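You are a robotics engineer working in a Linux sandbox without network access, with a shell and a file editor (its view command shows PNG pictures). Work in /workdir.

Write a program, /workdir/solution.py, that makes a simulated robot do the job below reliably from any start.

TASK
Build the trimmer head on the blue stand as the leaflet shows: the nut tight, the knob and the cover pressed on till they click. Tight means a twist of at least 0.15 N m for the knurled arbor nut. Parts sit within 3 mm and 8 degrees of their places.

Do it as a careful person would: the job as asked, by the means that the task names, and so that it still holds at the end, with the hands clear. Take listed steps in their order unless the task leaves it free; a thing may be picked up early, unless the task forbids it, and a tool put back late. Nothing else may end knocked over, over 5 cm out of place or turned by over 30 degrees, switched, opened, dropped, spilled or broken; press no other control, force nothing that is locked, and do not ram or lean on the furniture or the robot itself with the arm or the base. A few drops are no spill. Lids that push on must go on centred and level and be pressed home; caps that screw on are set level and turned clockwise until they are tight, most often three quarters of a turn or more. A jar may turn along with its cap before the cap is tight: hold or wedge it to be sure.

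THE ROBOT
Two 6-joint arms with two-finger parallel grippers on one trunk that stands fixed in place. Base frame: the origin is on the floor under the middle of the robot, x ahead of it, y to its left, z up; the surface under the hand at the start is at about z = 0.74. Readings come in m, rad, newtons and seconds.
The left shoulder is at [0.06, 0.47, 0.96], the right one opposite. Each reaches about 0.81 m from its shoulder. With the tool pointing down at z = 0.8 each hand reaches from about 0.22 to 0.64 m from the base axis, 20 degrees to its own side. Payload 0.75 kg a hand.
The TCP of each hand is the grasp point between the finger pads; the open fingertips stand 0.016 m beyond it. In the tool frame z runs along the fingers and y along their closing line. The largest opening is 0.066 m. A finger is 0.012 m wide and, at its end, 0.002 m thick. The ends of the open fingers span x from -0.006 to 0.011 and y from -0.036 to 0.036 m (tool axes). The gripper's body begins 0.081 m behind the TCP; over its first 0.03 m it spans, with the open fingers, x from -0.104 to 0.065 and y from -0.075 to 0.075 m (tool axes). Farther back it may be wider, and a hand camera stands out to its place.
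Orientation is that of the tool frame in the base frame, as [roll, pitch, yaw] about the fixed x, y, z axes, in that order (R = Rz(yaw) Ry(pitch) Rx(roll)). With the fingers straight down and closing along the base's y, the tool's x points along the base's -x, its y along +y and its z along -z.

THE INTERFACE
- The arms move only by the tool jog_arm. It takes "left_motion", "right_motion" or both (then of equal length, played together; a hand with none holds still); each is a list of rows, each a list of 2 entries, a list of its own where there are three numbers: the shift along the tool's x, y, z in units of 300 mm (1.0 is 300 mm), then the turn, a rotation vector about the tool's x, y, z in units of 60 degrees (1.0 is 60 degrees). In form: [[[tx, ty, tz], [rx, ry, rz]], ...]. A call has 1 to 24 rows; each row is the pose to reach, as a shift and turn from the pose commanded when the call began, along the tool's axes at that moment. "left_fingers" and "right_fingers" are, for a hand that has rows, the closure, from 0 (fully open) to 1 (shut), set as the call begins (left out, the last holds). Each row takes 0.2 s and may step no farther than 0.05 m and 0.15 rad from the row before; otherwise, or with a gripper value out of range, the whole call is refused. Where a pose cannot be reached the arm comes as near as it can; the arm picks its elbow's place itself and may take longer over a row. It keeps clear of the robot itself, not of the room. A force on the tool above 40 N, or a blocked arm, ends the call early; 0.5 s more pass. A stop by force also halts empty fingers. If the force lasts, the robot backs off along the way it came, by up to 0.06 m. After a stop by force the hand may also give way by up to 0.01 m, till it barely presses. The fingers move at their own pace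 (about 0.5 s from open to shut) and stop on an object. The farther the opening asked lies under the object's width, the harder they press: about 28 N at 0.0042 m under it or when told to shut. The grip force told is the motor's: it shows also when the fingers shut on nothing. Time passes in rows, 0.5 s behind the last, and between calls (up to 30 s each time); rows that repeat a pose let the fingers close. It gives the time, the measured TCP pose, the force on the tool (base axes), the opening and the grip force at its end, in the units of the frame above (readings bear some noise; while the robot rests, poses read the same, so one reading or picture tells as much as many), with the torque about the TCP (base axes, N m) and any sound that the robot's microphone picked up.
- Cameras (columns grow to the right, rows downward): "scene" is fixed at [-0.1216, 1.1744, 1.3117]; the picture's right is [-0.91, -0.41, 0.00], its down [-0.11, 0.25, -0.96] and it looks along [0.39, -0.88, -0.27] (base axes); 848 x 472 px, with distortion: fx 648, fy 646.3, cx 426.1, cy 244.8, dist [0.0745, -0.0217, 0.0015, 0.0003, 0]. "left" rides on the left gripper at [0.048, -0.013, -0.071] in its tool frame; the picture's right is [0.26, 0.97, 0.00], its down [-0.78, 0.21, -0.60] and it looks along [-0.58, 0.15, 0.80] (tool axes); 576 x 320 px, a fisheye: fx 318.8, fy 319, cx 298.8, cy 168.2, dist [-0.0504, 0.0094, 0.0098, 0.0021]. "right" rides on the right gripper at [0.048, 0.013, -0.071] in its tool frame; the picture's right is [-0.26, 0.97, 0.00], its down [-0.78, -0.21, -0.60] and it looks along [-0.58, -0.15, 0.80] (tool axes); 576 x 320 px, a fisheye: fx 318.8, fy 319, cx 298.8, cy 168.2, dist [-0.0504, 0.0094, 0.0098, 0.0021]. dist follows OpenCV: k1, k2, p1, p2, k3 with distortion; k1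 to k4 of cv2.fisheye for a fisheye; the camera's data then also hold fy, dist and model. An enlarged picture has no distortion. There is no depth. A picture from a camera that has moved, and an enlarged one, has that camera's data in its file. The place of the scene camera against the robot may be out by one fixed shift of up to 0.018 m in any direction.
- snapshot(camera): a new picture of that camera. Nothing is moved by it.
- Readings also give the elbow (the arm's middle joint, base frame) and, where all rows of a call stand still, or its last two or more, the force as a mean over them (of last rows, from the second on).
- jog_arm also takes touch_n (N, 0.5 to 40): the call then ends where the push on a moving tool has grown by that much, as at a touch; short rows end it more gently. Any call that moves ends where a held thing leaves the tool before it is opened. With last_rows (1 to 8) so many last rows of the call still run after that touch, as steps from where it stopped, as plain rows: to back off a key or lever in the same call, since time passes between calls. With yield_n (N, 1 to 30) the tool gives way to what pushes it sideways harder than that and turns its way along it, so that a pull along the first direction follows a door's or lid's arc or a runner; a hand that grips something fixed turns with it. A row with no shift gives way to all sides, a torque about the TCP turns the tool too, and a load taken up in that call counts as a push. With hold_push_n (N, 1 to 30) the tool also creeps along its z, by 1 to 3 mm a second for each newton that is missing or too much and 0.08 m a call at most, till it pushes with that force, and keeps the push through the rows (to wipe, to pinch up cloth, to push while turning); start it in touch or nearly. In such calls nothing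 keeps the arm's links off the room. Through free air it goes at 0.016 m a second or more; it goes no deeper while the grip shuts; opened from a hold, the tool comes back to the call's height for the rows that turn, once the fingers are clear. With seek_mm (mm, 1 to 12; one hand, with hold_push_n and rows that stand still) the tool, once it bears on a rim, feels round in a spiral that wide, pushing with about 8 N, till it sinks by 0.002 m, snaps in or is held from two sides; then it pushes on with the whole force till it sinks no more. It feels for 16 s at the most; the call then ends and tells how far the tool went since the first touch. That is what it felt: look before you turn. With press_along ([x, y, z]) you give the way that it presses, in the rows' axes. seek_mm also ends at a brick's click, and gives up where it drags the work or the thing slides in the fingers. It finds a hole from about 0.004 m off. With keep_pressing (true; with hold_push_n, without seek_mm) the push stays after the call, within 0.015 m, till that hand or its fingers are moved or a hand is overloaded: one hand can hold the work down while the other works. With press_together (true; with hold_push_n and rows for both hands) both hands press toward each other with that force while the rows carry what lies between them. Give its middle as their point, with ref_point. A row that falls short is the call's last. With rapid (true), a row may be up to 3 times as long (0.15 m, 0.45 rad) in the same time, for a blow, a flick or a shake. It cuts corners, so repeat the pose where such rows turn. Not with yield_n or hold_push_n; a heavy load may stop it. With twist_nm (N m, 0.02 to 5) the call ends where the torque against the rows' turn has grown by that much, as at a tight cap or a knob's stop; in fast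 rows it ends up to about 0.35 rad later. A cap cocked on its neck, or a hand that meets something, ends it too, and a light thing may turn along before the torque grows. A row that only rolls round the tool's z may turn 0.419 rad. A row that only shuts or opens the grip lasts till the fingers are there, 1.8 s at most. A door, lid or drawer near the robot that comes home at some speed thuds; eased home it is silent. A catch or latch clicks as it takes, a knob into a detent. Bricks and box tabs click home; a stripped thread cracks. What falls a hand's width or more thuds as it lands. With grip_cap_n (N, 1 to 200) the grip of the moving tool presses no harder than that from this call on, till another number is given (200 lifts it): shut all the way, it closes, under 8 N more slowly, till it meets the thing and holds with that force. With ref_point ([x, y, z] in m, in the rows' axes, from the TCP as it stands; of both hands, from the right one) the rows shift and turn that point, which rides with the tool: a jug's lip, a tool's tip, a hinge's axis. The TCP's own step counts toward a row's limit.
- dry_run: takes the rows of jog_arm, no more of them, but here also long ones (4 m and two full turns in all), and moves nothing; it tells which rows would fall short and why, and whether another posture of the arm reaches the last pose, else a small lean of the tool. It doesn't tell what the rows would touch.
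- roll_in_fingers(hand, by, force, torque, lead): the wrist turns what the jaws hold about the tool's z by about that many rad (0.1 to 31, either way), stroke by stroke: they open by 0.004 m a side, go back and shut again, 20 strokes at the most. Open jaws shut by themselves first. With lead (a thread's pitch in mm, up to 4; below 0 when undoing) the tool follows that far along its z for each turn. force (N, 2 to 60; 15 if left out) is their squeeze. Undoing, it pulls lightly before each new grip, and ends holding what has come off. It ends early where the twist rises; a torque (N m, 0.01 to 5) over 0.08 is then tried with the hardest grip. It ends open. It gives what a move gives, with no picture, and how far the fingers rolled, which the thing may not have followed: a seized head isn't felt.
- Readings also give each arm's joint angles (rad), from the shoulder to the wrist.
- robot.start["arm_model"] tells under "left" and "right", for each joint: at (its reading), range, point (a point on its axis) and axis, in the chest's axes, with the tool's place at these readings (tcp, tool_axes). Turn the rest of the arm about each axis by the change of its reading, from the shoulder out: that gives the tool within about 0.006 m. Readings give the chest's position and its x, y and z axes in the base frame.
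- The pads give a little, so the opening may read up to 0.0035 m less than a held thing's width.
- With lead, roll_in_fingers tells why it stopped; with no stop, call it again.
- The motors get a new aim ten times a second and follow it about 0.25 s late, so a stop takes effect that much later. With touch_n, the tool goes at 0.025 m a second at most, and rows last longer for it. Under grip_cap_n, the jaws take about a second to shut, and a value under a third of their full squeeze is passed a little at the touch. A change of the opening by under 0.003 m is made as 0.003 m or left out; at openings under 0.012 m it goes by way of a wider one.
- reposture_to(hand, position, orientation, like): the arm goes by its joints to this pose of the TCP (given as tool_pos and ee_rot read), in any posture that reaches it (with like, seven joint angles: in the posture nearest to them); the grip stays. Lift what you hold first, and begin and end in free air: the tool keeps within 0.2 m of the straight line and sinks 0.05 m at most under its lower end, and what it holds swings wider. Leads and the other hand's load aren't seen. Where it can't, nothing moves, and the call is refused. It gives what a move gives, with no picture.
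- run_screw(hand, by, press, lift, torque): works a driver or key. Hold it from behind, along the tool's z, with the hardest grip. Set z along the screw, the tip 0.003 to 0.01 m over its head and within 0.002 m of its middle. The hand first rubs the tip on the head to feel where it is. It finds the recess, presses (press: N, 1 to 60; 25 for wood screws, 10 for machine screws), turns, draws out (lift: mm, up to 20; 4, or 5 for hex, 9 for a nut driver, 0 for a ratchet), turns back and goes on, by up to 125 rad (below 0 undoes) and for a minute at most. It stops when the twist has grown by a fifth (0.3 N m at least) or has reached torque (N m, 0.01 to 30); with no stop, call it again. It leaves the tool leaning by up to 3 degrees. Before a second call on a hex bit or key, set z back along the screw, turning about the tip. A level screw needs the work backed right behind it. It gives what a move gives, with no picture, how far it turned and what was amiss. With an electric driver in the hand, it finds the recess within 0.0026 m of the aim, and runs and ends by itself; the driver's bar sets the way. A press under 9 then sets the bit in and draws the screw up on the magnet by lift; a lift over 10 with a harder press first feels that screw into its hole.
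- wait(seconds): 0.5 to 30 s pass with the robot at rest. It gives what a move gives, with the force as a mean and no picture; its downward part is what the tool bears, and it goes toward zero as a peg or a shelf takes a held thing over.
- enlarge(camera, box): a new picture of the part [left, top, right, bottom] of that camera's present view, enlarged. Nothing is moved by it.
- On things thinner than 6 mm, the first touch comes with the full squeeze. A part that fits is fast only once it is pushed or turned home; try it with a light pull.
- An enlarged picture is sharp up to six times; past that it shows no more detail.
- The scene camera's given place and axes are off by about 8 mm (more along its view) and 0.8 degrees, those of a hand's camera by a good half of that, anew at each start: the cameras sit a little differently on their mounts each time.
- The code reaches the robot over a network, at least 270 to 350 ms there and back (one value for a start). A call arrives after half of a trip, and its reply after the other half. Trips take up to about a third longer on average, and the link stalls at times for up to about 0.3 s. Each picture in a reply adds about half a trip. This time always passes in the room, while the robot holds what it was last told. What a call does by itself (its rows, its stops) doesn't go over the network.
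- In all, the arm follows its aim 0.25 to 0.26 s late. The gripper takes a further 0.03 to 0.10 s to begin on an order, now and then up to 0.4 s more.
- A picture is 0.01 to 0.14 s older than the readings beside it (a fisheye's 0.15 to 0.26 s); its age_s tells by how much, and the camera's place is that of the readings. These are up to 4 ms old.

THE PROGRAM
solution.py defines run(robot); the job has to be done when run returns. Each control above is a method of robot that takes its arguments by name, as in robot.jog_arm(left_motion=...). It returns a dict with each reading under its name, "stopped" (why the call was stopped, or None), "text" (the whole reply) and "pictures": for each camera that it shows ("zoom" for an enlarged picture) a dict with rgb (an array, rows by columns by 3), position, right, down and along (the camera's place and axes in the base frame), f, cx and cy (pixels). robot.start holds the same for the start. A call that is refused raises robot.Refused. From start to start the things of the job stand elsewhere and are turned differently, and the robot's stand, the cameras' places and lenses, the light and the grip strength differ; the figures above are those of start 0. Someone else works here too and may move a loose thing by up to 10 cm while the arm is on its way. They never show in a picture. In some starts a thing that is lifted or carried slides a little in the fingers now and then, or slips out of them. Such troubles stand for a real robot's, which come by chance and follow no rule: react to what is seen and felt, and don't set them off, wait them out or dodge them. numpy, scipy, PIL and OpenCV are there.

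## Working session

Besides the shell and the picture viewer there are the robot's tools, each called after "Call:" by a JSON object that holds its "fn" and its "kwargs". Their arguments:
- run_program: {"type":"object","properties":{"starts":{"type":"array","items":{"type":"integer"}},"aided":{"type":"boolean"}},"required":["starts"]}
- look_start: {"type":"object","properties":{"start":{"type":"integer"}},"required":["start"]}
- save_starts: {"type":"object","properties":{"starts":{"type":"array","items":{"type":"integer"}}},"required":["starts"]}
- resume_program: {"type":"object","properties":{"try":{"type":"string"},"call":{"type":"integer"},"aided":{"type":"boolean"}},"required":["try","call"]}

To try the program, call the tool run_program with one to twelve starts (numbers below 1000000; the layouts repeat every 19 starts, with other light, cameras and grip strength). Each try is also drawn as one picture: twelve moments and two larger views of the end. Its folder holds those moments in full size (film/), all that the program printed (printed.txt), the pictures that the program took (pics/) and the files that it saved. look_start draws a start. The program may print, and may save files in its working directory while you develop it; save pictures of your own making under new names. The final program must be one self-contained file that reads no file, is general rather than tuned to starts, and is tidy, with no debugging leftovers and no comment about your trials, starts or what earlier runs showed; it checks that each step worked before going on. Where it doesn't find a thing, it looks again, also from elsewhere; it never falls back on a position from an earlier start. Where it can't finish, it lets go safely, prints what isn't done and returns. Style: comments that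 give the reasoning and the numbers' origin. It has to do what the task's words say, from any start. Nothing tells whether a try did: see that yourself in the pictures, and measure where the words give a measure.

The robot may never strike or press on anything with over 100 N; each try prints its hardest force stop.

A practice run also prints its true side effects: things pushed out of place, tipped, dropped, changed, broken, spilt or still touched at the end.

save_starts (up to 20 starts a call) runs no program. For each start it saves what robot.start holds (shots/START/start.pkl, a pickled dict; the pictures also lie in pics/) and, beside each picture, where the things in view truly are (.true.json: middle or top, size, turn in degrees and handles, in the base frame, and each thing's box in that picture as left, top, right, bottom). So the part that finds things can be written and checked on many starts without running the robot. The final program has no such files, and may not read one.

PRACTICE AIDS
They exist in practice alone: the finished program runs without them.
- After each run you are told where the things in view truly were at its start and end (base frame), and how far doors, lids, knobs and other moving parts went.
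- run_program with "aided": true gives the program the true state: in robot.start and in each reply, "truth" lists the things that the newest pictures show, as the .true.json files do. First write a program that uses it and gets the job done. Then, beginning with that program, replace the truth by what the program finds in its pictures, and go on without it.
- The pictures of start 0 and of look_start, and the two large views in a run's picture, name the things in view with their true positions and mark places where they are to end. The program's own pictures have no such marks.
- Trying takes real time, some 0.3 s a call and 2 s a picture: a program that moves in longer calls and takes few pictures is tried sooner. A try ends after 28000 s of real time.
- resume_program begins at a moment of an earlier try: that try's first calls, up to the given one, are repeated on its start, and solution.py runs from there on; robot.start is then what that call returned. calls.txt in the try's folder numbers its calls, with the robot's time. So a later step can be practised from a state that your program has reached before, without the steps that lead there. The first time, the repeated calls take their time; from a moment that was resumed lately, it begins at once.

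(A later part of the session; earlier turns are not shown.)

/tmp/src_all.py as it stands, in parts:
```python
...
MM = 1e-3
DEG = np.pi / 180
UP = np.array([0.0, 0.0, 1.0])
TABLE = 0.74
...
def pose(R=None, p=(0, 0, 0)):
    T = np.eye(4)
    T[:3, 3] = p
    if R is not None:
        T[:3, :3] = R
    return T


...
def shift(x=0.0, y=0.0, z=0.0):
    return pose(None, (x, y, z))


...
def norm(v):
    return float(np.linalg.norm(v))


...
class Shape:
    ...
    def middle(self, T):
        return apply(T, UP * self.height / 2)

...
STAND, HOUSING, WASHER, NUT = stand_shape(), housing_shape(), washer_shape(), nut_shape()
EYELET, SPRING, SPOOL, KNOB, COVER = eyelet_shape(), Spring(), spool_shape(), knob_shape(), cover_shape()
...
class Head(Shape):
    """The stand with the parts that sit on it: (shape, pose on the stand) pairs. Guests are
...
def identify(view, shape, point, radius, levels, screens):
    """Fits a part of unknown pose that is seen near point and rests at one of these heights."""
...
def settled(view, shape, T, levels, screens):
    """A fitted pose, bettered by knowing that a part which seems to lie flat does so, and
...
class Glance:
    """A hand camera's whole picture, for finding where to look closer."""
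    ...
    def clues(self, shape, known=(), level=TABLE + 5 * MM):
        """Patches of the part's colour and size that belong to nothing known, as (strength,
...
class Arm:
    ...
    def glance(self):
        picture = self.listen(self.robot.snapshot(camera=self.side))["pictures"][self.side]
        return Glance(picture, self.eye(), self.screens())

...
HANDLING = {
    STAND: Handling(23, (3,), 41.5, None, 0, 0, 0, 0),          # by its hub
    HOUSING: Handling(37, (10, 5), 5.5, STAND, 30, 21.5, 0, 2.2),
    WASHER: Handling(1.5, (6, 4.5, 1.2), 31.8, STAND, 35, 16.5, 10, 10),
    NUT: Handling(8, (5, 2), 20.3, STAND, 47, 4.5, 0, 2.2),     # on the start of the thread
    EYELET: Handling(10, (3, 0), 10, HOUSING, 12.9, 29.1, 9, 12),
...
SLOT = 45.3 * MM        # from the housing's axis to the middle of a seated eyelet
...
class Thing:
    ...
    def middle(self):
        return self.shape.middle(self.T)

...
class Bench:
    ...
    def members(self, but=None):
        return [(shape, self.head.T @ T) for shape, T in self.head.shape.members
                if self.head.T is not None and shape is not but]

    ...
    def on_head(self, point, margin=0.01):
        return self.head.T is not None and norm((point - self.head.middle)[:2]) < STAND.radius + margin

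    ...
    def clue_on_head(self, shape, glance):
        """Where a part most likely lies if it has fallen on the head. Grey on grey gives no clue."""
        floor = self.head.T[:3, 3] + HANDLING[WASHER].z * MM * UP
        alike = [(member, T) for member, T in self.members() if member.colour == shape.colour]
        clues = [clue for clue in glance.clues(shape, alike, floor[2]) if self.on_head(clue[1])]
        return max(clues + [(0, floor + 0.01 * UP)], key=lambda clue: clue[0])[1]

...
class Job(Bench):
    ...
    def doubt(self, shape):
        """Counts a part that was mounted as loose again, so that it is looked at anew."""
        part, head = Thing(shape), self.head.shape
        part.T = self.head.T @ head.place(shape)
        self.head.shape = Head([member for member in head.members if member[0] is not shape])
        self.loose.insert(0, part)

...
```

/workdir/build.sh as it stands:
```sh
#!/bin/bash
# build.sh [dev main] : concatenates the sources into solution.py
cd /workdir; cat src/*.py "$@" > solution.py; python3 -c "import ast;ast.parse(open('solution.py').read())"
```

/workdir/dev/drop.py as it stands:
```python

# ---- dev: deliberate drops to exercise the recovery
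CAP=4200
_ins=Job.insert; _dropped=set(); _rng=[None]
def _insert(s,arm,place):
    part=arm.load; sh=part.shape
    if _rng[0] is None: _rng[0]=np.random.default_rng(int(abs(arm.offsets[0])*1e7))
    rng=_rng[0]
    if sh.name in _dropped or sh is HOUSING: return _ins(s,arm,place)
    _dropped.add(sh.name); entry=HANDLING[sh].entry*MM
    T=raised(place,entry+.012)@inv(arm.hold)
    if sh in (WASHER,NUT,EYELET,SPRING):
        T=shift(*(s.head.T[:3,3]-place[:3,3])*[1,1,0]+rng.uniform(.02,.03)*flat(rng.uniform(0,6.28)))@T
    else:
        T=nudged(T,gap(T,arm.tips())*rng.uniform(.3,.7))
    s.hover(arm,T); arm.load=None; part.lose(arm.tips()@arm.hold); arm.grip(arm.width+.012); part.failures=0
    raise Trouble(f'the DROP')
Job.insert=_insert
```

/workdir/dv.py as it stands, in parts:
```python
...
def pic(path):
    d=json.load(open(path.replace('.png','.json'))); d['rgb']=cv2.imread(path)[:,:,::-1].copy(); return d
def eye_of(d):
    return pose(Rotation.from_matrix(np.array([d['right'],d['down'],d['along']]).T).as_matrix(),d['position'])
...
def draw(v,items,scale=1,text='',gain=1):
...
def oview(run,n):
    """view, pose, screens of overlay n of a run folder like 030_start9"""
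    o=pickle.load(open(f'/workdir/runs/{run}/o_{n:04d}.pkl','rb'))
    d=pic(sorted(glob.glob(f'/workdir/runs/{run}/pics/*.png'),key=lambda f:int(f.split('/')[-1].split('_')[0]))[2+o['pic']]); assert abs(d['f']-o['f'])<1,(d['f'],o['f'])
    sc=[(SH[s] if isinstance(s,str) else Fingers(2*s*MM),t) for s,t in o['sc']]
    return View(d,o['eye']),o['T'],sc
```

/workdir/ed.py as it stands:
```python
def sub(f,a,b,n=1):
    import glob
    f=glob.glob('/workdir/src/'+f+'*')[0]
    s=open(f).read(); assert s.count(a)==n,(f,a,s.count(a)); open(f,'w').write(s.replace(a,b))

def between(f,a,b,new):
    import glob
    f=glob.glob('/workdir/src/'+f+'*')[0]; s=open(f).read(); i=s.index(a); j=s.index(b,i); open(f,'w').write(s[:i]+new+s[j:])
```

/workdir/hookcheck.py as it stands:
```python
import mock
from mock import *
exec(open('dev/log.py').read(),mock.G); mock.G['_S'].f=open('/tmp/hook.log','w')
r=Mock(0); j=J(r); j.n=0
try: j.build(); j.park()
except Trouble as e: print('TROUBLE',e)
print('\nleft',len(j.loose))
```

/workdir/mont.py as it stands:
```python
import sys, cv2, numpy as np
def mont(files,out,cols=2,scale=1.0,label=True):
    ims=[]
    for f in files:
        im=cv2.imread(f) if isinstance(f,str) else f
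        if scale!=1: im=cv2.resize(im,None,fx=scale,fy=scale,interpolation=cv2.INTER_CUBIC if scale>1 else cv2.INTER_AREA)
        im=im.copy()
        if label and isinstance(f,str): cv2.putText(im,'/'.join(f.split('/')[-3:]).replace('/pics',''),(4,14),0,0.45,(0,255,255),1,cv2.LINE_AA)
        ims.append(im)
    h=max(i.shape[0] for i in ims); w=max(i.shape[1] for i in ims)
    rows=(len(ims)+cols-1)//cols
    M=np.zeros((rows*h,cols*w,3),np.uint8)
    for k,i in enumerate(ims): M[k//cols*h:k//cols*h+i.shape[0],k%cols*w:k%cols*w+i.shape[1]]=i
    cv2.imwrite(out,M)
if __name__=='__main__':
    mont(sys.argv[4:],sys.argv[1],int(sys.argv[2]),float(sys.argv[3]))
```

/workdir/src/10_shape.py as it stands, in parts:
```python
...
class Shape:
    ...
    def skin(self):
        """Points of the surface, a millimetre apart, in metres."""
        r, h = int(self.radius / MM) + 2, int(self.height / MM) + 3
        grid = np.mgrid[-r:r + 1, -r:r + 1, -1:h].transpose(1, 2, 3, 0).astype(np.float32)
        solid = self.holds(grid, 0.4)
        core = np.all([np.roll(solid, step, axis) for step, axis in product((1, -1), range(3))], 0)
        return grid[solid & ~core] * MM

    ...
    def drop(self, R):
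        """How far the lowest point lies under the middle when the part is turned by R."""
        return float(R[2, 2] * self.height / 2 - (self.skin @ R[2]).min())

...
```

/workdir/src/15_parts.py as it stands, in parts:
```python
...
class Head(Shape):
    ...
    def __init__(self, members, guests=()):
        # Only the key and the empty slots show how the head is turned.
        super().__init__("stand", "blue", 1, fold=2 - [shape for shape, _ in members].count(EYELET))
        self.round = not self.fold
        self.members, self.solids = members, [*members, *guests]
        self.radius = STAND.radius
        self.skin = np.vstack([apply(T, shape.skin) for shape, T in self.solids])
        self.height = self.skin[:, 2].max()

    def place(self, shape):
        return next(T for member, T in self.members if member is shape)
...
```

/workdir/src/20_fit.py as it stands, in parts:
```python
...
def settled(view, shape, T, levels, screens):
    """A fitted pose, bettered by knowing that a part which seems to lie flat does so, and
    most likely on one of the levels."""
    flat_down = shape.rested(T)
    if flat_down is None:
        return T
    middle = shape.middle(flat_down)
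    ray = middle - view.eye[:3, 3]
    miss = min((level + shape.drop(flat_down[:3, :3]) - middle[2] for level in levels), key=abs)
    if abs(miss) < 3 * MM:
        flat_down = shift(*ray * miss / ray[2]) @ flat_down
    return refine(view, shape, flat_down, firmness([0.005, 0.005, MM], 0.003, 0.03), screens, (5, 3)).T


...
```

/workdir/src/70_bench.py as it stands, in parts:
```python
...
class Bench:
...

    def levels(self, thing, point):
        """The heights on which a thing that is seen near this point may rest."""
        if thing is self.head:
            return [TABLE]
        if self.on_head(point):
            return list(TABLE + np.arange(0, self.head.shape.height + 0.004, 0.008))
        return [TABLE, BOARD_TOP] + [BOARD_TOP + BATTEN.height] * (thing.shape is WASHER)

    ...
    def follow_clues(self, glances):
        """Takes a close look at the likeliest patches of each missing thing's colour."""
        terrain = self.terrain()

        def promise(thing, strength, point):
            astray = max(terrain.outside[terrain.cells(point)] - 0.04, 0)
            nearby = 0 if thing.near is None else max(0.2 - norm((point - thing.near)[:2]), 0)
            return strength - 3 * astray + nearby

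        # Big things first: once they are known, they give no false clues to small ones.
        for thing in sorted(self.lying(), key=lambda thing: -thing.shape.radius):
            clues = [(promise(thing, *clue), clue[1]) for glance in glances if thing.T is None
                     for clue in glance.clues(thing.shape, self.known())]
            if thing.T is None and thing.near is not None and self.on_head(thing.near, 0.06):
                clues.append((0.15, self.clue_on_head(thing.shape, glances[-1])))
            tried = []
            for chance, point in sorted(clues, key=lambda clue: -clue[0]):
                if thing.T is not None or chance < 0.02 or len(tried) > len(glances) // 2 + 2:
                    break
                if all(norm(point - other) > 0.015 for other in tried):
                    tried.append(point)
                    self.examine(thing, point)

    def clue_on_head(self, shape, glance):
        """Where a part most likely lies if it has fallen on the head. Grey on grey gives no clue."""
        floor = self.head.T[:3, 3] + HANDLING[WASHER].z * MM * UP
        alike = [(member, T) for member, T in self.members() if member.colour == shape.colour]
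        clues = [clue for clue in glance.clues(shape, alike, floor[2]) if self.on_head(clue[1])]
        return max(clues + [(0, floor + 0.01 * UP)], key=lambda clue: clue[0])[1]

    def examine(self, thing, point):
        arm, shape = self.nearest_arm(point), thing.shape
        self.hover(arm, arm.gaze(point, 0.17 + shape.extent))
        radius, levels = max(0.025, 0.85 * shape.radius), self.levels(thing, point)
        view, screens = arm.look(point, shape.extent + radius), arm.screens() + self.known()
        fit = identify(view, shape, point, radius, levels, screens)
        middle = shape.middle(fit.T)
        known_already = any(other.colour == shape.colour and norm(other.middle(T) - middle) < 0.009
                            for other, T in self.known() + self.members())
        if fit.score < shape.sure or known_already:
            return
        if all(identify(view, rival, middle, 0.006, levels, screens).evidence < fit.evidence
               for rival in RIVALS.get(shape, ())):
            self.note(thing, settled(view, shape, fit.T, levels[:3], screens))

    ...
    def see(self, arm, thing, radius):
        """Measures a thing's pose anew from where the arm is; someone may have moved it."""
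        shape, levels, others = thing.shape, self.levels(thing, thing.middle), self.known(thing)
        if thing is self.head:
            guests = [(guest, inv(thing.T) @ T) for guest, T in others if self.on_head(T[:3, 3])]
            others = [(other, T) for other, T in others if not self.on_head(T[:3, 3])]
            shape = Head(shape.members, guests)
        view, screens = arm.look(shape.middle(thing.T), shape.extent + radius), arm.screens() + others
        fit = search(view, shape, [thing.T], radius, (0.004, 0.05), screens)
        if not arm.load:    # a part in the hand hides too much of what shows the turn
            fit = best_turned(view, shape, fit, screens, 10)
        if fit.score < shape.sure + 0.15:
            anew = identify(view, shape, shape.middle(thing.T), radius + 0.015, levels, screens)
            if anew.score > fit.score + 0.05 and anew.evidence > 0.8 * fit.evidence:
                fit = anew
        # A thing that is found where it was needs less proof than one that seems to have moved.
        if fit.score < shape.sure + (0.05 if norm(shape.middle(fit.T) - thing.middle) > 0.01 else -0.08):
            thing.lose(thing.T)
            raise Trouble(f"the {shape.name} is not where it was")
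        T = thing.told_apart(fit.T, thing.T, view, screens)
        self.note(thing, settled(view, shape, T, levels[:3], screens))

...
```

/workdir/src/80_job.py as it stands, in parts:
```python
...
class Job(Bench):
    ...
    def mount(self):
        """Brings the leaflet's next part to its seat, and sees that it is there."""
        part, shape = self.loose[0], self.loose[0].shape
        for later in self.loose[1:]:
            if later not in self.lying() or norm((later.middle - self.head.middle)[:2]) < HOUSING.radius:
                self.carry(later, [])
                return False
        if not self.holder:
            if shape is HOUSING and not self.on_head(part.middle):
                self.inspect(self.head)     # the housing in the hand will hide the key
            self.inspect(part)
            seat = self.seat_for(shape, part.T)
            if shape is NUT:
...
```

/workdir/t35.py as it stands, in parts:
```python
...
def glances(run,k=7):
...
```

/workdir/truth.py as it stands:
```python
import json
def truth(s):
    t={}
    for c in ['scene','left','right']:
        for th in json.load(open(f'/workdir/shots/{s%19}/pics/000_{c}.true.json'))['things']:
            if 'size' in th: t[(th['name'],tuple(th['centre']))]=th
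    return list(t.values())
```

View /tmp/a.png

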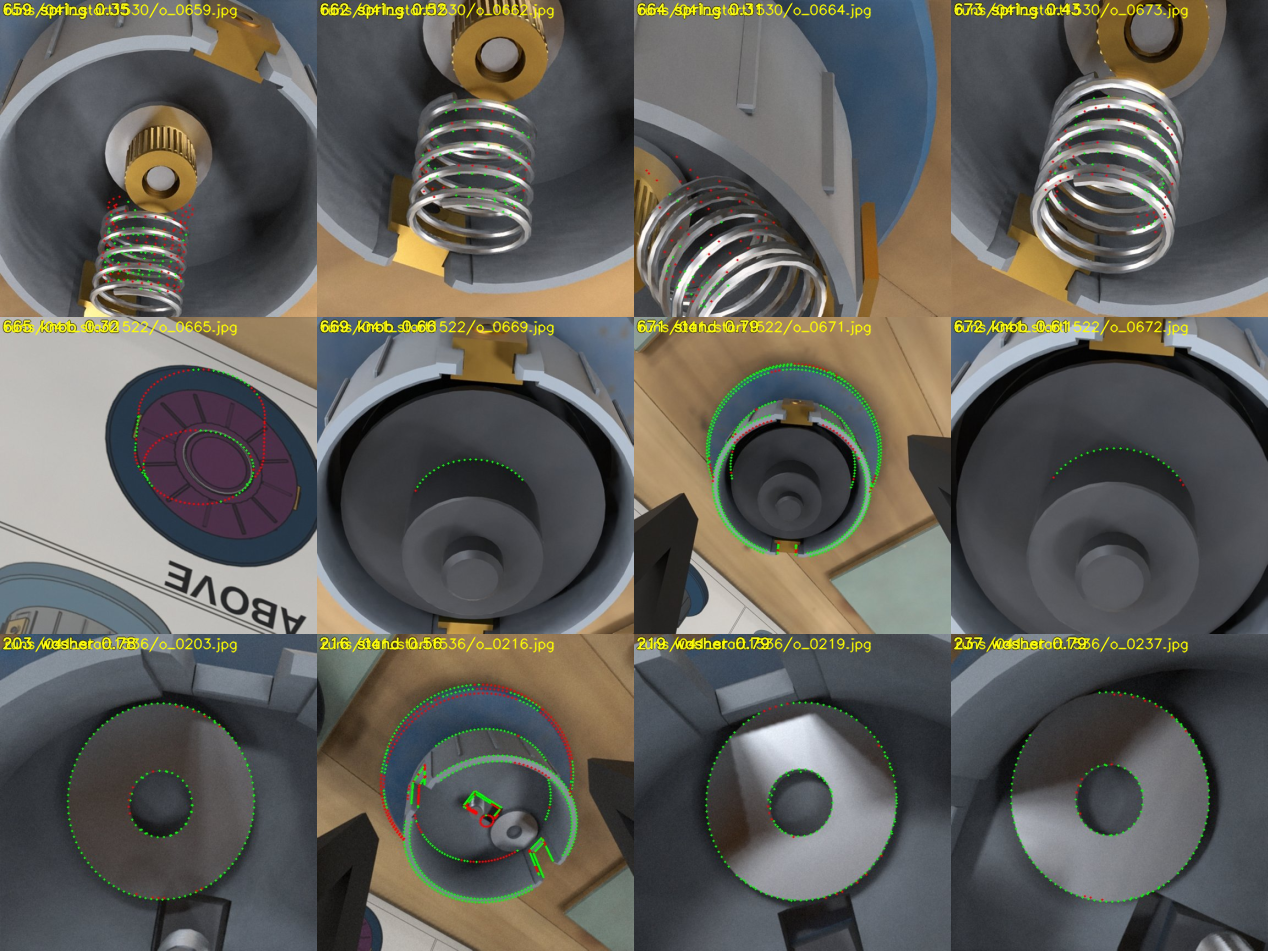

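```bash
cd /workdir && cat > t61.py <<'E'
from dv import *
run='041_start1530'; out=[]
for call in 659,662,673,707:
    v,T,sc=oview(run,call); H=[t for s,t in sc if s is STAND][0]
    mem=[(STAND,np.eye(4)),(HOUSING,shift(z=.03)),(WASHER,shift(z=.035)),(NUT,shift(z=.038)),(EYELET,shift(SLOT,0,.0429)),(EYELET,shift(-SLOT,0,.0429))]
    hd=Head(mem); sc=[(hd if a is STAND else a,t) for a,t in sc]; t0=time.time()
    p=np.array([.399,.043,.79])
    f=identify(v,SPRING,p,.025,list(TABLE+np.arange(.035,hd.height+.004,.008)),sc)
    print(f.score,f.count,((SPRING.middle(f.T))*1e3).round(),f.T[:3,2],time.time()-t0)
    out.append(draw(v,[(SPRING,f.T,sc)],.55))
mont(out,'/tmp/a.png',4)
fs=sorted(glob.glob(f'runs/{run}/pics/*.png'),key=lambda f:int(f.split('/')[-1].split('_')[0]))
for n,call in (178,659),(183,668),(191,682),(195,695):
    g=pic(fs[2+n]); z=pic(fs[3+n]); v,T,sc=oview(run,call); eye=eye_of(g)
    eye=pose(v.eye[:3,:3]@eye_of(z)[:3,:3].T@eye[:3,:3], eye[:3,3]+v.eye[:3,3]-eye_of(z)[:3,3])
    print([(round(a,2),(b*1e3).round()) for a,b in Glance(g,eye,[]).clues(SPRING,[],H[2,3]+.035) if norm((b-H[:3,3])[:2])<.075])
E
python3 t61.py
```

```text
0.5945117109338577 229 [403.  44. 801.] [ 0.3315 -0.3736  0.8664] 5.486670017242432
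0.5436758614434992 237 [404.  43. 801.] [ 0.3252 -0.3766  0.8674] 5.660749197006226
0.6667895420515947 220 [403.  44. 802.] [ 0.3344 -0.374   0.865 ] 5.258426666259766
0.32333590421926 215 [400.  46. 808.] [-0.025  -0.0186  0.9995] 5.139859914779663
[(0.04, array([342.,  70., 789.])), (0.06, array([356., 100., 789.])), (0.07, array([394., 114., 789.])), (0.39, array([412.,  40., 789.]))]
[(0.09, array([358., 100., 789.])), (0.39, array([410.,  40., 789.]))]
[(0.07, array([354., 100., 789.])), (0.05, array([398., 114., 789.])), (0.4, array([408.,  42., 789.]))]
[(0.2, array([334.,  76., 789.])), (0.21, array([370., 100., 789.])), (0.11, array([378.,  20., 789.]))]
```

View /tmp/a.png

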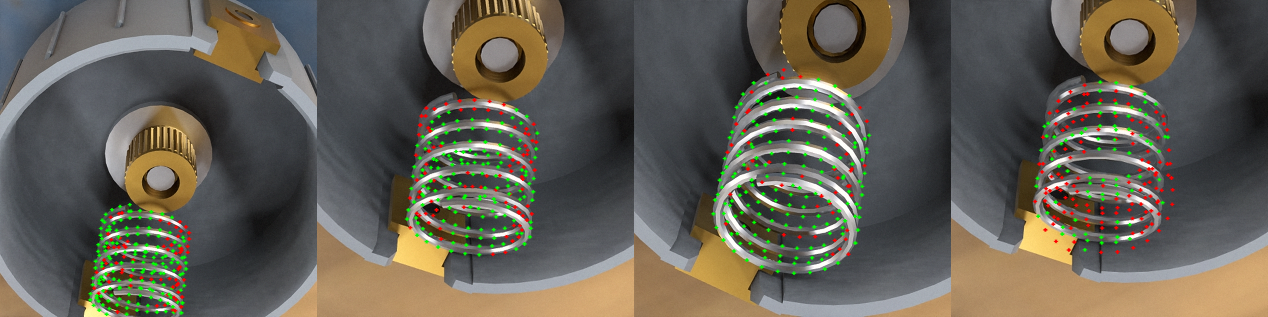

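```bash
cd /workdir && cat > /tmp/e.py <<'E'
from ed import sub
sub('70','''                clues.append((0.15, self.clue_on_head(thing.shape, glances[-1])))
''','''                clues += self.clues_on_head(thing.shape, glances[-1])
''')
sub('70','''    def clue_on_head(self, shape, glance):
        """Where a part most likely lies if it has fallen on the head. Grey on grey gives no clue."""
        floor = self.head.T[:3, 3] + HANDLING[WASHER].z * MM * UP
        alike = [(member, T) for member, T in self.members() if member.colour == shape.colour]
        clues = [clue for clue in glance.clues(shape, alike, floor[2]) if self.on_head(clue[1])]
        return max(clues + [(0, floor + 0.01 * UP)], key=lambda clue: clue[0])[1]
''','''    def clues_on_head(self, shape, glance):
        """The best clue to a part that may have fallen on the head. A dull part need not stand
        out from the housing, so for it the head's middle counts as a clue too."""
        floor = self.head.T[:3, 3] + self.head.shape.floor * UP
        alike = [(member, T) for member, T in self.members() if member.colour == shape.colour]
        clues = [clue for clue in glance.clues(shape, alike, floor[2]) if self.on_head(clue[1])]
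        dull = shape.colour not in ("brass", "purple")
        return sorted(clues, key=lambda clue: clue[0])[-1:] + [(0.15, floor + 0.01 * UP)] * dull
''')
sub('70','''            return list(TABLE + np.arange(0, self.head.shape.height + 0.004, 0.008))
''','''            lowest = self.head.shape.floor * self.in_housing(point)
            return list(TABLE + np.arange(lowest, self.head.shape.height + 0.004, 0.008))
''')
sub('70','''    def levels(self, thing, point):
''','''    def in_housing(self, point):
        return self.on_head(point, HOUSING.radius - STAND.radius)

    def levels(self, thing, point):
''')
sub('80','''norm((later.middle - self.head.middle)[:2]) < HOUSING.radius:''','''self.in_housing(later.middle):''')
sub('15','''        self.height = self.skin[:, 2].max()

    def place''','''        x, y, z = self.skin.T
        self.height = z.max()
        self.floor = z[np.abs(np.hypot(x, y) - 0.03) < 2 * MM].max()    # where a part that falls in lands

    def place''')
sub('70','''settled(view, shape, fit.T, levels[:3], screens))''','''settled(view, shape, fit.T, levels, screens))''')
sub('70','''settled(view, shape, T, levels[:3], screens))''','''settled(view, shape, T, levels, screens))''')
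sub('20','''    most likely on one of the levels."""''','''    most likely on one of the levels. Those above the stand's disc are mere guesses."""''')
sub('20','''    miss = min((level + shape.drop(flat_down[:3, :3]) - middle[2] for level in levels), key=abs)
    if abs(miss) < 3 * MM:
''','''    underside = middle[2] - shape.drop(flat_down[:3, :3])
    miss = min((level - underside for level in levels), key=abs)
    if abs(miss) < 3 * MM and underside + miss < TABLE + 0.02:
''')
sub('80','''        part, shape = self.loose[0], self.loose[0].shape
        for later''','''        # The stand is level, so a head that seems to lean has had its loose housing cocked.
        if self.loose[0].shape is WASHER and between(self.head.T[:3, 2], UP) > 5 * DEG:
            self.doubt(HOUSING)
        part, shape = self.loose[0], self.loose[0].shape
        for later''')
E
PYTHONPATH=. python3 /tmp/e.py; grep -n "def rested" -A12 src/10_shape.py; grep -n "def skin" -A22 src/10_shape.py
```

```text
70:    def rested(self, T):
71-        """T set exactly as the part rests on a flat top; None if it is tilted beyond a fit's error."""
72-        for rest in self.rests:
73-            up = T[:3, :3] @ rest[2]
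74-            if self.round and abs(rest[2, 2]) < 0.5:
75-                up = UP - T[:3, 2] * T[2, 2]
76-            if between(up, UP) < 4 * DEG:
77-                return self.centred(swing(up, UP) @ T[:3, :3], self.middle(T))
78-        return None
79-
80-    def nearest(self, seat, T):
81-        """Of the poses that are as good as seat, the one nearest to T."""
82-        if self.either_end and T[:3, 2] @ seat[:3, 2] < 0:
43:    def skin(self):
44-        """Points of the surface, a millimetre apart, in metres."""
45-        r, h = int(self.radius / MM) + 2, int(self.height / MM) + 3
46-        grid = np.mgrid[-r:r + 1, -r:r + 1, -1:h].transpose(1, 2, 3, 0).astype(np.float32)
47-        solid = self.holds(grid, 0.4)
48-        core = np.all([np.roll(solid, step, axis) for step, axis in product((1, -1), range(3))], 0)
49-        return grid[solid & ~core] * MM
50-
51-    @cached_property
52-    def lumps(self):
53-        """Sets of points whose convex hulls make up the silhouette."""
54-        return [self.skin[::11]]
55-
56-    def middle(self, T):
57-        return apply(T, UP * self.height / 2)
58-
59-    def centred(self, R, middle):
60-        """The pose with this turn and this middle."""
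61-        return pose(R, middle) @ shift(z=-self.height / 2)
62-
63-    def flipped(self, T):
64-        return self.centred(T[:3, :3] @ UPSIDE_DOWN, self.middle(T))
65-
```

```bash
cd /workdir && ./build.sh dev/log.py dev/drop.py && python3 hookcheck.py && timeout 500 python3 mock.py 2 9 2>&1 | tail -5 | cut -c1-300
```

```text
 [shove l20°55 [-0.  0.]] hou:l10°49>10°51 was:l10°37>10°51 nut:l10°46>10°51 eye:l0°35F_0°44 eye:l45°46F_45°38 eye:l0°48>0°52 eye:l10°50>10°56 spr:r30°41>30°53 spo:r30°43>30°53 kno:l20°55>20°48 cov:r30°39>30°53 [shove l6°46 [ 0. -0.]]
left 0
2: hou:l30°54_30°54 hou:r0°42>1°48 was:l0°54_0°53 was:r0°53>0°47 nut:r20°54>20°41 eye:r20°58n>20°46 eye:r10°58>10°53 spr:r10°29>11°51 spo:r0°34>1°48 kno:r0°33>1°48 cov:r10°23>10°51  T=1340 calls=510 cpu=22
9: hou:l40°58>40°55 was:l0°48_0°52 was:r0°52>0°43 nut:r20°57>20°50 eye:l45°57F_45°48 eye:r45°54F_45°52 eye:r0°53>0°43 eye:r0°53>0°44 spr:r10°26>11°47 spo:r0°37>1°44 kno:r10°23>11°48 cov:r0°32>1°44  T=1264 calls=502 cpu=28
```

Call:
{"fn": "run_program", "kwargs": {"starts": [1522,1529,1530,1531,1535,1536,1537]}}

```text
start 1522: the program ran to its end; ended at 992 s after 410 calls; force stops 0; side effects: none; picture: runs/042_start1522/film.png
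truly, at the start (base frame, m): arbor stand middle [0.417, -0.171, 0.766], turned -162.0 degrees; head housing middle [0.562, 0.063, 0.77], turned 157.0 degrees; line eyelet middle [0.398, 0.085, 0.75], turned -60.0 degrees; line eyelet middle [0.416, -0.014, 0.759], turned -121.0 degrees; clamp washer middle [0.473, 0.131, 0.758], turned -120.0 degrees; bump spring middle [0.266, -0.328, 0.763], turned 82.0 degrees; wound line spool middle [0.366, -0.342, 0.774], turned -85.0 degrees; knurled arbor nut middle [0.394, 0.035, 0.757], turned 112.0 degrees; bump knob middle [0.304, -0.258, 0.76], turned -134.0 degrees; head cover middle [0.26, -0.467, 0.759], turned 79.0 degrees; housing board middle [0.492, 0.05, 0.748], turned -120.0 degrees; trimmer head leaflet middle [0.612, -0.287, 0.873], turned -118.0 degrees; spool board middle [0.259, -0.347, 0.744], turned -120.0 degrees
truly, at the end (base frame, m): arbor stand middle [0.42, -0.171, 0.766], turned -164.0 degrees; head housing middle [0.42, -0.171, 0.791], turned 14.0 degrees; line eyelet middle [0.398, 0.085, 0.75], turned -60.0 degrees; line eyelet middle [0.416, -0.014, 0.759], turned -121.0 degrees; clamp washer middle [0.42, -0.171, 0.776], turned -21.0 degrees; bump spring middle [0.266, -0.328, 0.763], turned 82.0 degrees; wound line spool middle [0.366, -0.342, 0.774], turned -85.0 degrees; knurled arbor nut middle [0.389, -0.157, 0.783], turned 116.0 degrees; bump knob middle [0.304, -0.258, 0.76], turned -134.0 degrees; head cover middle [0.26, -0.467, 0.759], turned 79.0 degrees; spool board middle [0.259, -0.347, 0.744], turned -120.0 degrees; green work t-shirt middle [0.361, -0.735, 0.8], its own corners (two of the hem, then the upper outer ends) [[0.433, -0.679, 0.747], [0.398, -0.705, 0.746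], [0.36, -0.648, 0.763], [0.378, -0.651, 0.746]], the middle of its top edge [0.345, -0.747, 0.841], 10% lying open; small laundry basket middle [0.354, -0.738, 0.785], turned -120.0 degrees; trimmer head leaflet middle [0.612, -0.287, 0.873], turned -118.0 degrees
Not done: nut, eyelet, eyelet, spring, spool, knob, cover. Last trouble: the fingers did not close on the nut as planned
 hou:l30 _31+ was:l0 _0 was:r0 !208 DROP! was:r20+ nut:r20 !272 DROP! nut:r0 !295 fingers did not close on t! nut:r10 !313 fingers did not close on t! nut:r0 !330 fingers did not close on t! nut:r10 !351 fingers did not close on t! nut:r10 !370 fingers did not close on t! nut:r20 !389 fingers did not close on t! nut:r20 !409 fingers did not close on t! T=992 n=410 cpu=103

start 1529: the program ran to its end; ended at 2069 s after 874 calls; force stops 0; side effects: none; picture: runs/042_start1529/film.png
truly, at the start (base frame, m): arbor stand middle [0.348, -0.153, 0.766], turned -34.0 degrees; head housing middle [0.537, 0.127, 0.77], turned -103.0 degrees; line eyelet middle [0.534, -0.049, 0.745], turned 70.0 degrees; line eyelet middle [0.357, -0.027, 0.75], turned 76.0 degrees; clamp washer middle [0.407, 0.143, 0.758], turned -104.0 degrees; bump spring middle [0.264, -0.401, 0.763], turned 37.0 degrees; wound line spool middle [0.388, -0.314, 0.774], turned -87.0 degrees; knurled arbor nut middle [0.432, 0.052, 0.757], turned 75.0 degrees; bump knob middle [0.25, -0.459, 0.76], turned -126.0 degrees; head cover middle [0.374, -0.438, 0.761], turned -104.0 degrees; housing board middle [0.448, 0.071, 0.748], turned -104.0 degrees; spool board middle [0.353, -0.379, 0.744], turned -104.0 degrees; trimmer head leaflet middle [0.648, -0.248, 0.873], turned -99.0 degrees
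truly, at the end (base frame, m): arbor stand middle [0.348, -0.156, 0.766], turned -31.0 degrees; head housing middle [0.348, -0.156, 0.791], turned -33.0 degrees; line eyelet middle [0.309, -0.131, 0.793], turned -33.0 degrees; line eyelet middle [0.387, -0.181, 0.793], turned 147.0 degrees; clamp washer middle [0.348, -0.156, 0.776], turned 44.0 degrees; bump spring middle [0.349, -0.156, 0.792], turned 84.0 degrees; wound line spool middle [0.348, -0.155, 0.807], turned -126.0 degrees; knurled arbor nut middle [0.348, -0.156, 0.786], turned -133.0 degrees; bump knob middle [0.348, -0.155, 0.835], turned -83.0 degrees; head cover middle [0.348, -0.156, 0.817], turned -47.0 degrees; spool board middle [0.353, -0.379, 0.744], turned -104.0 degrees; green work t-shirt middle [0.541, -0.72, 0.8], its own corners (two of the hem, then the upper outer ends) [[0.595, -0.646, 0.747], [0.568, -0.681, 0.746], [0.516, -0.636, 0.763], [0.534, -0.634, 0.746]], the middle of its top edge [0.529, -0.736, 0.841], 10% lying open; small laundry basket middle [0.535, -0.725, 0.785], turned -104.0 degrees
 hou:l40 !88 housing is not where it wa! hou:l40 >39 !135 housing stops 4 mm above i! >38 !161 housing stops 4 mm above i! _33+ was:l0 _1 was:r0 !269 DROP! was:r10+ nut:r20 !333 DROP!+ eye:l40F _37 eye:l45F _44 eye:r0 !523 DROP!++ spr:r10 !629 DROP!+ spo:r0 !694 DROP!+ kno:r10 !763 DROP!+ cov:r0 !824 DROP!+ T=2069 n=874 cpu=166

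start 1530: the program ran to its end; ended at 1738 s after 757 calls; force stops 0; side effects: none; picture: runs/042_start1530/film.png
truly, at the start (base frame, m): arbor stand middle [0.382, 0.063, 0.766], turned 121.0 degrees; head housing middle [0.538, 0.391, 0.769], turned -120.0 degrees; line eyelet middle [0.553, 0.274, 0.759], turned -177.0 degrees; line eyelet middle [0.442, 0.269, 0.759], turned 147.0 degrees; clamp washer middle [0.414, 0.35, 0.758], turned -97.0 degrees; bump spring middle [0.352, -0.171, 0.763], turned 107.0 degrees; wound line spool middle [0.452, -0.118, 0.774], turned -97.0 degrees; knurled arbor nut middle [0.39, 0.239, 0.757], turned -138.0 degrees; bump knob middle [0.303, -0.246, 0.758], turned -172.0 degrees; head cover middle [0.439, -0.229, 0.761], turned -97.0 degrees; spool board middle [0.41, -0.174, 0.744], turned -97.0 degrees; housing board middle [0.465, 0.283, 0.748], turned -97.0 degrees; trimmer head leaflet middle [0.699, -0.054, 0.873], turned -87.0 degrees
truly, at the end (base frame, m): arbor stand middle [0.382, 0.063, 0.766], turned 121.0 degrees; head housing middle [0.382, 0.063, 0.791], turned -60.0 degrees; line eyelet middle [0.36, 0.102, 0.793], turned -60.0 degrees; line eyelet middle [0.405, 0.023, 0.793], turned -60.0 degrees; clamp washer middle [0.382, 0.063, 0.776], turned 154.0 degrees; bump spring middle [0.382, 0.062, 0.792], turned -115.0 degrees; wound line spool middle [0.382, 0.062, 0.807], turned -64.0 degrees; knurled arbor nut middle [0.382, 0.063, 0.786], turned 53.0 degrees; bump knob middle [0.382, 0.062, 0.835], turned -173.0 degrees; head cover middle [0.382, 0.063, 0.817], turned 1.0 degrees; housing board middle [0.464, 0.284, 0.748], turned -97.0 degrees; spool board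 middle [0.41, -0.174, 0.744], turned -97.0 degrees; green work t-shirt middle [0.659, -0.488, 0.8], its own corners (two of the hem, then the upper outer ends) [[0.703, -0.409, 0.747], [0.681, -0.447, 0.746], [0.624, -0.409, 0.763], [0.641, -0.405, 0.746]], the middle of its top edge [0.649, -0.506, 0.841], 10% lying open
+ was:l0 !132 DROP!+ nut:l0 !188 DROP!+ eye:l20 !306 DROP! eye:l30 eye:l30 _26 eye:l45F _45++ spr:r30 !473 DROP! spr:l30 spr:l30 _0+ spo:r30 !573 DROP!+ kno:r7 !647 DROP!+ cov:r30 !711 DROP!+ T=1738 n=757 cpu=157

start 1531: the program ran to its end; ended at 2027 s after 856 calls; force stops 0; side effects: none; picture: runs/042_start1531/film.png
truly, at the start (base frame, m): arbor stand middle [0.349, -0.038, 0.766], turned 19.0 degrees; head housing middle [0.422, 0.274, 0.77], turned 1.0 degrees; line eyelet middle [0.483, 0.053, 0.745], turned -174.0 degrees; line eyelet middle [0.328, 0.128, 0.759], turned 114.0 degrees; clamp washer middle [0.308, 0.233, 0.758], turned -85.0 degrees; bump spring middle [0.321, -0.259, 0.763], turned -119.0 degrees; wound line spool middle [0.406, -0.185, 0.774], turned 140.0 degrees; knurled arbor nut middle [0.399, 0.149, 0.757], turned -152.0 degrees; bump knob middle [0.325, -0.377, 0.76], turned -179.0 degrees; head cover middle [0.447, -0.328, 0.761], turned -87.0 degrees; housing board middle [0.371, 0.178, 0.748], turned -85.0 degrees; spool board middle [0.409, -0.278, 0.744], turned -87.0 degrees; trimmer head leaflet middle [0.655, -0.031, 0.873], turned -88.0 degrees
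truly, at the end (base frame, m): arbor stand middle [0.349, -0.038, 0.766], turned 19.0 degrees; head housing middle [0.349, -0.038, 0.791], turned 19.0 degrees; line eyelet middle [0.306, -0.054, 0.793], turned 19.0 degrees; line eyelet middle [0.393, -0.024, 0.793], turned 19.0 degrees; clamp washer middle [0.349, -0.039, 0.776], turned -43.0 degrees; bump spring middle [0.349, -0.038, 0.792], turned 52.0 degrees; wound line spool middle [0.349, -0.039, 0.807], turned 107.0 degrees; knurled arbor nut middle [0.349, -0.038, 0.786], turned -12.0 degrees; bump knob middle [0.349, -0.039, 0.835], turned -142.0 degrees; head cover middle [0.422, -0.1, 0.753], turned 73.0 degrees; spool board middle [0.409, -0.279, 0.744], turned -87.0 degrees; grey work shorts middle [0.622, 0.492, 0.78], its own corners (two of the hem, then the upper outer ends) [[0.588, 0.434, 0.747], [0.692, 0.405, 0.746], [0.675, 0.593, 0.747], [0.556, 0.513, 0.746]], the middle of its top edge [0.53, 0.573, 0.746], 20% lying open; small laundry basket middle [0.624, 0.492, 0.785], turned -85.0 degrees; housing board middle [0.375, 0.18, 0.748], turned -85.0 degrees
Not done: cover. Last trouble: the fingers did not close on the cover as planned
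+ was:l10 !132 DROP!+ nut:l20 !193 DROP!+ eye:l10E _9 eye:l45F _45 eye:r0 !372 DROP! eye:r30F _30 eye:l45F _45++ spr:r0 !544 DROP! spr:r5 _56+ spo:r0 !645 DROP!+ kno:r0 !709 DROP!+ cov:r0 !767 DROP! cov:r0 !791 fingers did not close on t! cov:r0 !804 fingers did not close on t! cov:r0 !816 fingers did not close on t! cov:r20 !820 cover is not where it was! cov:r20 !828 cover is not where it was! cov:r20 !836 cover is not where it was! cov:r20 !854 fingers did not close on t! T=2027 n=856 cpu=205

start 1535: the program ran to its end; ended at 4200 s after 1583 calls; force stops 0; side effects: none; picture: runs/042_start1535/film.png
truly, at the start (base frame, m): arbor stand middle [0.344, 0.032, 0.766], turned -180.0 degrees; head housing middle [0.466, 0.337, 0.77], turned 32.0 degrees; line eyelet middle [0.479, 0.2, 0.759], turned -170.0 degrees; line eyelet middle [0.366, 0.178, 0.75], turned -73.0 degrees; clamp washer middle [0.343, 0.358, 0.758], turned -90.0 degrees; bump spring middle [0.314, -0.071, 0.763], turned -177.0 degrees; wound line spool middle [0.484, -0.083, 0.774], turned 59.0 degrees; knurled arbor nut middle [0.331, 0.135, 0.748], turned 81.0 degrees; bump knob middle [0.311, -0.263, 0.76], turned -92.0 degrees; head cover middle [0.431, -0.215, 0.761], turned -90.0 degrees; housing board middle [0.401, 0.298, 0.748], turned -90.0 degrees; spool board middle [0.397, -0.162, 0.744], turned -90.0 degrees; trimmer head leaflet middle [0.702, 0.078, 0.873], turned -82.0 degrees
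truly, at the end (base frame, m): arbor stand middle [0.345, 0.032, 0.766], turned -180.0 degrees; head housing middle [0.345, 0.032, 0.791], turned 2.0 degrees; line eyelet middle [0.391, 0.034, 0.793], turned -178.0 degrees; line eyelet middle [0.3, 0.03, 0.793], turned -178.0 degrees; clamp washer middle [0.344, 0.032, 0.776], turned 168.0 degrees; bump spring middle [0.346, 0.032, 0.792], turned -123.0 degrees; wound line spool middle [0.477, 0.01, 0.765], turned -137.0 degrees; knurled arbor nut middle [0.345, 0.032, 0.786], turned 137.0 degrees; bump knob middle [0.311, -0.263, 0.76], turned -92.0 degrees; head cover middle [0.431, -0.215, 0.761], turned -90.0 degrees; spool board middle [0.397, -0.163, 0.744], turned -90.0 degrees; housing board middle [0.401, 0.297, 0.748], turned -90.0 degrees
RuntimeError: time cap

+ was:l0 !135 DROP! was:l20 was:l20 !157 washer slipped out of the ! was:l20+ nut:l0 !216 DROP! nut:l35 _35 nut:r45 _44 nut:r45 _45+ eye:l0 !432 DROP!++ spr:r10 !549 DROP!+ spo:r20 !622 DROP! !859 spool is nowhere to be see! !1093 spool is nowhere to be see! !1318 spool is nowhere to be see! !1547 spool is nowhere to be see! T=4200 n=1583 cpu=726

start 1536: the program ran to its end; ended at 2234 s after 913 calls; force stops 0; side effects: none; picture: runs/042_start1536/film.png
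truly, at the start (base frame, m): arbor stand middle [0.449, -0.105, 0.766], turned 89.0 degrees; head housing middle [0.484, 0.133, 0.77], turned -124.0 degrees; line eyelet middle [0.382, 0.145, 0.759], turned -163.0 degrees; line eyelet middle [0.387, 0.057, 0.759], turned 157.0 degrees; clamp washer middle [0.401, 0.214, 0.758], turned -102.0 degrees; bump spring middle [0.303, -0.37, 0.763], turned -109.0 degrees; wound line spool middle [0.463, -0.252, 0.774], turned -107.0 degrees; knurled arbor nut middle [0.326, -0.045, 0.748], turned 152.0 degrees; bump knob middle [0.319, -0.221, 0.76], turned -79.0 degrees; head cover middle [0.436, -0.365, 0.761], turned -93.0 degrees; housing board middle [0.445, 0.143, 0.748], turned -102.0 degrees; spool board middle [0.383, -0.303, 0.744], turned -103.0 degrees; trimmer head leaflet middle [0.691, -0.029, 0.873], turned -98.0 degrees
truly, at the end (base frame, m): arbor stand middle [0.449, -0.105, 0.766], turned 89.0 degrees; head housing middle [0.449, -0.115, 0.793], turned -89.0 degrees; line eyelet middle [0.382, 0.145, 0.759], turned -163.0 degrees; line eyelet middle [0.387, 0.057, 0.759], turned 157.0 degrees; clamp washer middle [0.449, -0.106, 0.78], turned -132.0 degrees; bump spring middle [0.303, -0.37, 0.763], turned -109.0 degrees; wound line spool middle [0.463, -0.252, 0.774], turned -107.0 degrees; knurled arbor nut middle [0.454, -0.146, 0.78], turned 25.0 degrees; bump knob middle [0.319, -0.221, 0.76], turned -79.0 degrees; head cover middle [0.436, -0.365, 0.761], turned -93.0 degrees; spool board middle [0.383, -0.303, 0.744], turned -103.0 degrees; green work t-shirt middle [0.574, -0.642, 0.8], its own corners (two of the hem, then the upper outer ends) [[0.624, -0.566, 0.747], [0.599, -0.602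, 0.746], [0.545, -0.56, 0.763], [0.562, -0.557, 0.746]], the middle of its top edge [0.562, -0.658, 0.841], 10% lying open; small laundry basket middle [0.568, -0.648, 0.785], turned -102.0 degrees
Not done: nut, eyelet, eyelet, spring, spool, knob, cover. Last trouble: it does not come right
+ was:l0 _1 was:r0 !180 DROP!+ nut:r0 !239 DROP! nut:r10 >12 !266 stand is not where it was! >11 !363 stand is not where it was! _11 nut:r0 >0 nut:r23 _29 nut:l45 _46 nut:l45 _46 nut:r10 >1 nut:r23 _29 nut:l45 _46 nut:l45 !714 nut slipped out of the fin! nut:l45 _46 nut:l45 _40 nut:r10 >1 nut:r25 _56 nut:l40 _51 nut:r10 >0 !911 oes not come right! T=2234 n=913 cpu=274

start 1537: the program ran to its end; ended at 1062 s after 402 calls; force stops 0; side effects: none; picture: runs/042_start1537/film.png
truly, at the start (base frame, m): arbor stand middle [0.453, -0.088, 0.766], turned 131.0 degrees; head housing middle [0.493, 0.127, 0.769], turned -14.0 degrees; line eyelet middle [0.323, 0.169, 0.759], turned 76.0 degrees; line eyelet middle [0.314, -0.009, 0.75], turned -101.0 degrees; clamp washer middle [0.342, 0.209, 0.758], turned -94.0 degrees; bump spring middle [0.252, -0.364, 0.754], turned 74.0 degrees; wound line spool middle [0.433, -0.264, 0.774], turned -176.0 degrees; knurled arbor nut middle [0.399, 0.077, 0.757], turned 79.0 degrees; bump knob middle [0.318, -0.193, 0.758], turned -15.0 degrees; head cover middle [0.274, -0.295, 0.76], turned 177.0 degrees; spool board middle [0.368, -0.313, 0.744], turned -94.0 degrees; housing board middle [0.396, 0.146, 0.748], turned -94.0 degrees; trimmer head leaflet middle [0.675, -0.082, 0.873], turned -95.0 degrees
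truly, at the end (base frame, m): arbor stand middle [0.452, -0.089, 0.766], turned 131.0 degrees; head housing middle [0.452, -0.089, 0.791], turned -49.0 degrees; line eyelet middle [0.32, 0.17, 0.759], turned 74.0 degrees; line eyelet middle [0.423, -0.087, 0.78], turned 37.0 degrees; clamp washer middle [0.452, -0.089, 0.776], turned 136.0 degrees; bump spring middle [0.252, -0.364, 0.754], turned 74.0 degrees; wound line spool middle [0.433, -0.264, 0.774], turned -176.0 degrees; knurled arbor nut middle [0.452, -0.089, 0.786], turned 14.0 degrees; bump knob middle [0.318, -0.193, 0.758], turned -15.0 degrees; head cover middle [0.274, -0.295, 0.76], turned 177.0 degrees; spool board middle [0.368, -0.313, 0.744], turned -94.0 degrees; green work t-shirt middle [0.634, -0.613, 0.8], its own corners (two of the hem, then the upper outer ends) [[0.673, -0.531, 0.747], [0.653, -0.571, 0.746], [0.594, -0.536, 0.763], [0.611, -0.531, 0.746]], the middle of its top edge [0.625, -0.632, 0.841], 10% lying open; small laundry basket middle [0.629, -0.62, 0.785], turned -94.0 degrees; housing board middle [0.393, 0.146, 0.748], turned -95.0 degrees
Not done: eyelet, eyelet, spring, spool, knob, cover. Last trouble: there is no way to take the eyelet from where it lies
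+ was:l0 _0 was:r20 !182 DROP!+ nut:r20 !231 nut is not where it was! nut:l35 !258 DROP!+ eye:r10 !374 DROP! !382 e is no way to take the ey! !385 e is no way to take the ey! !388 e is no way to take the ey! !391 e is no way to take the ey! !394 e is no way to take the ey! !397 e is no way to take the ey! !400 e is no way to take the ey! T=1062 n=402 cpu=177
```

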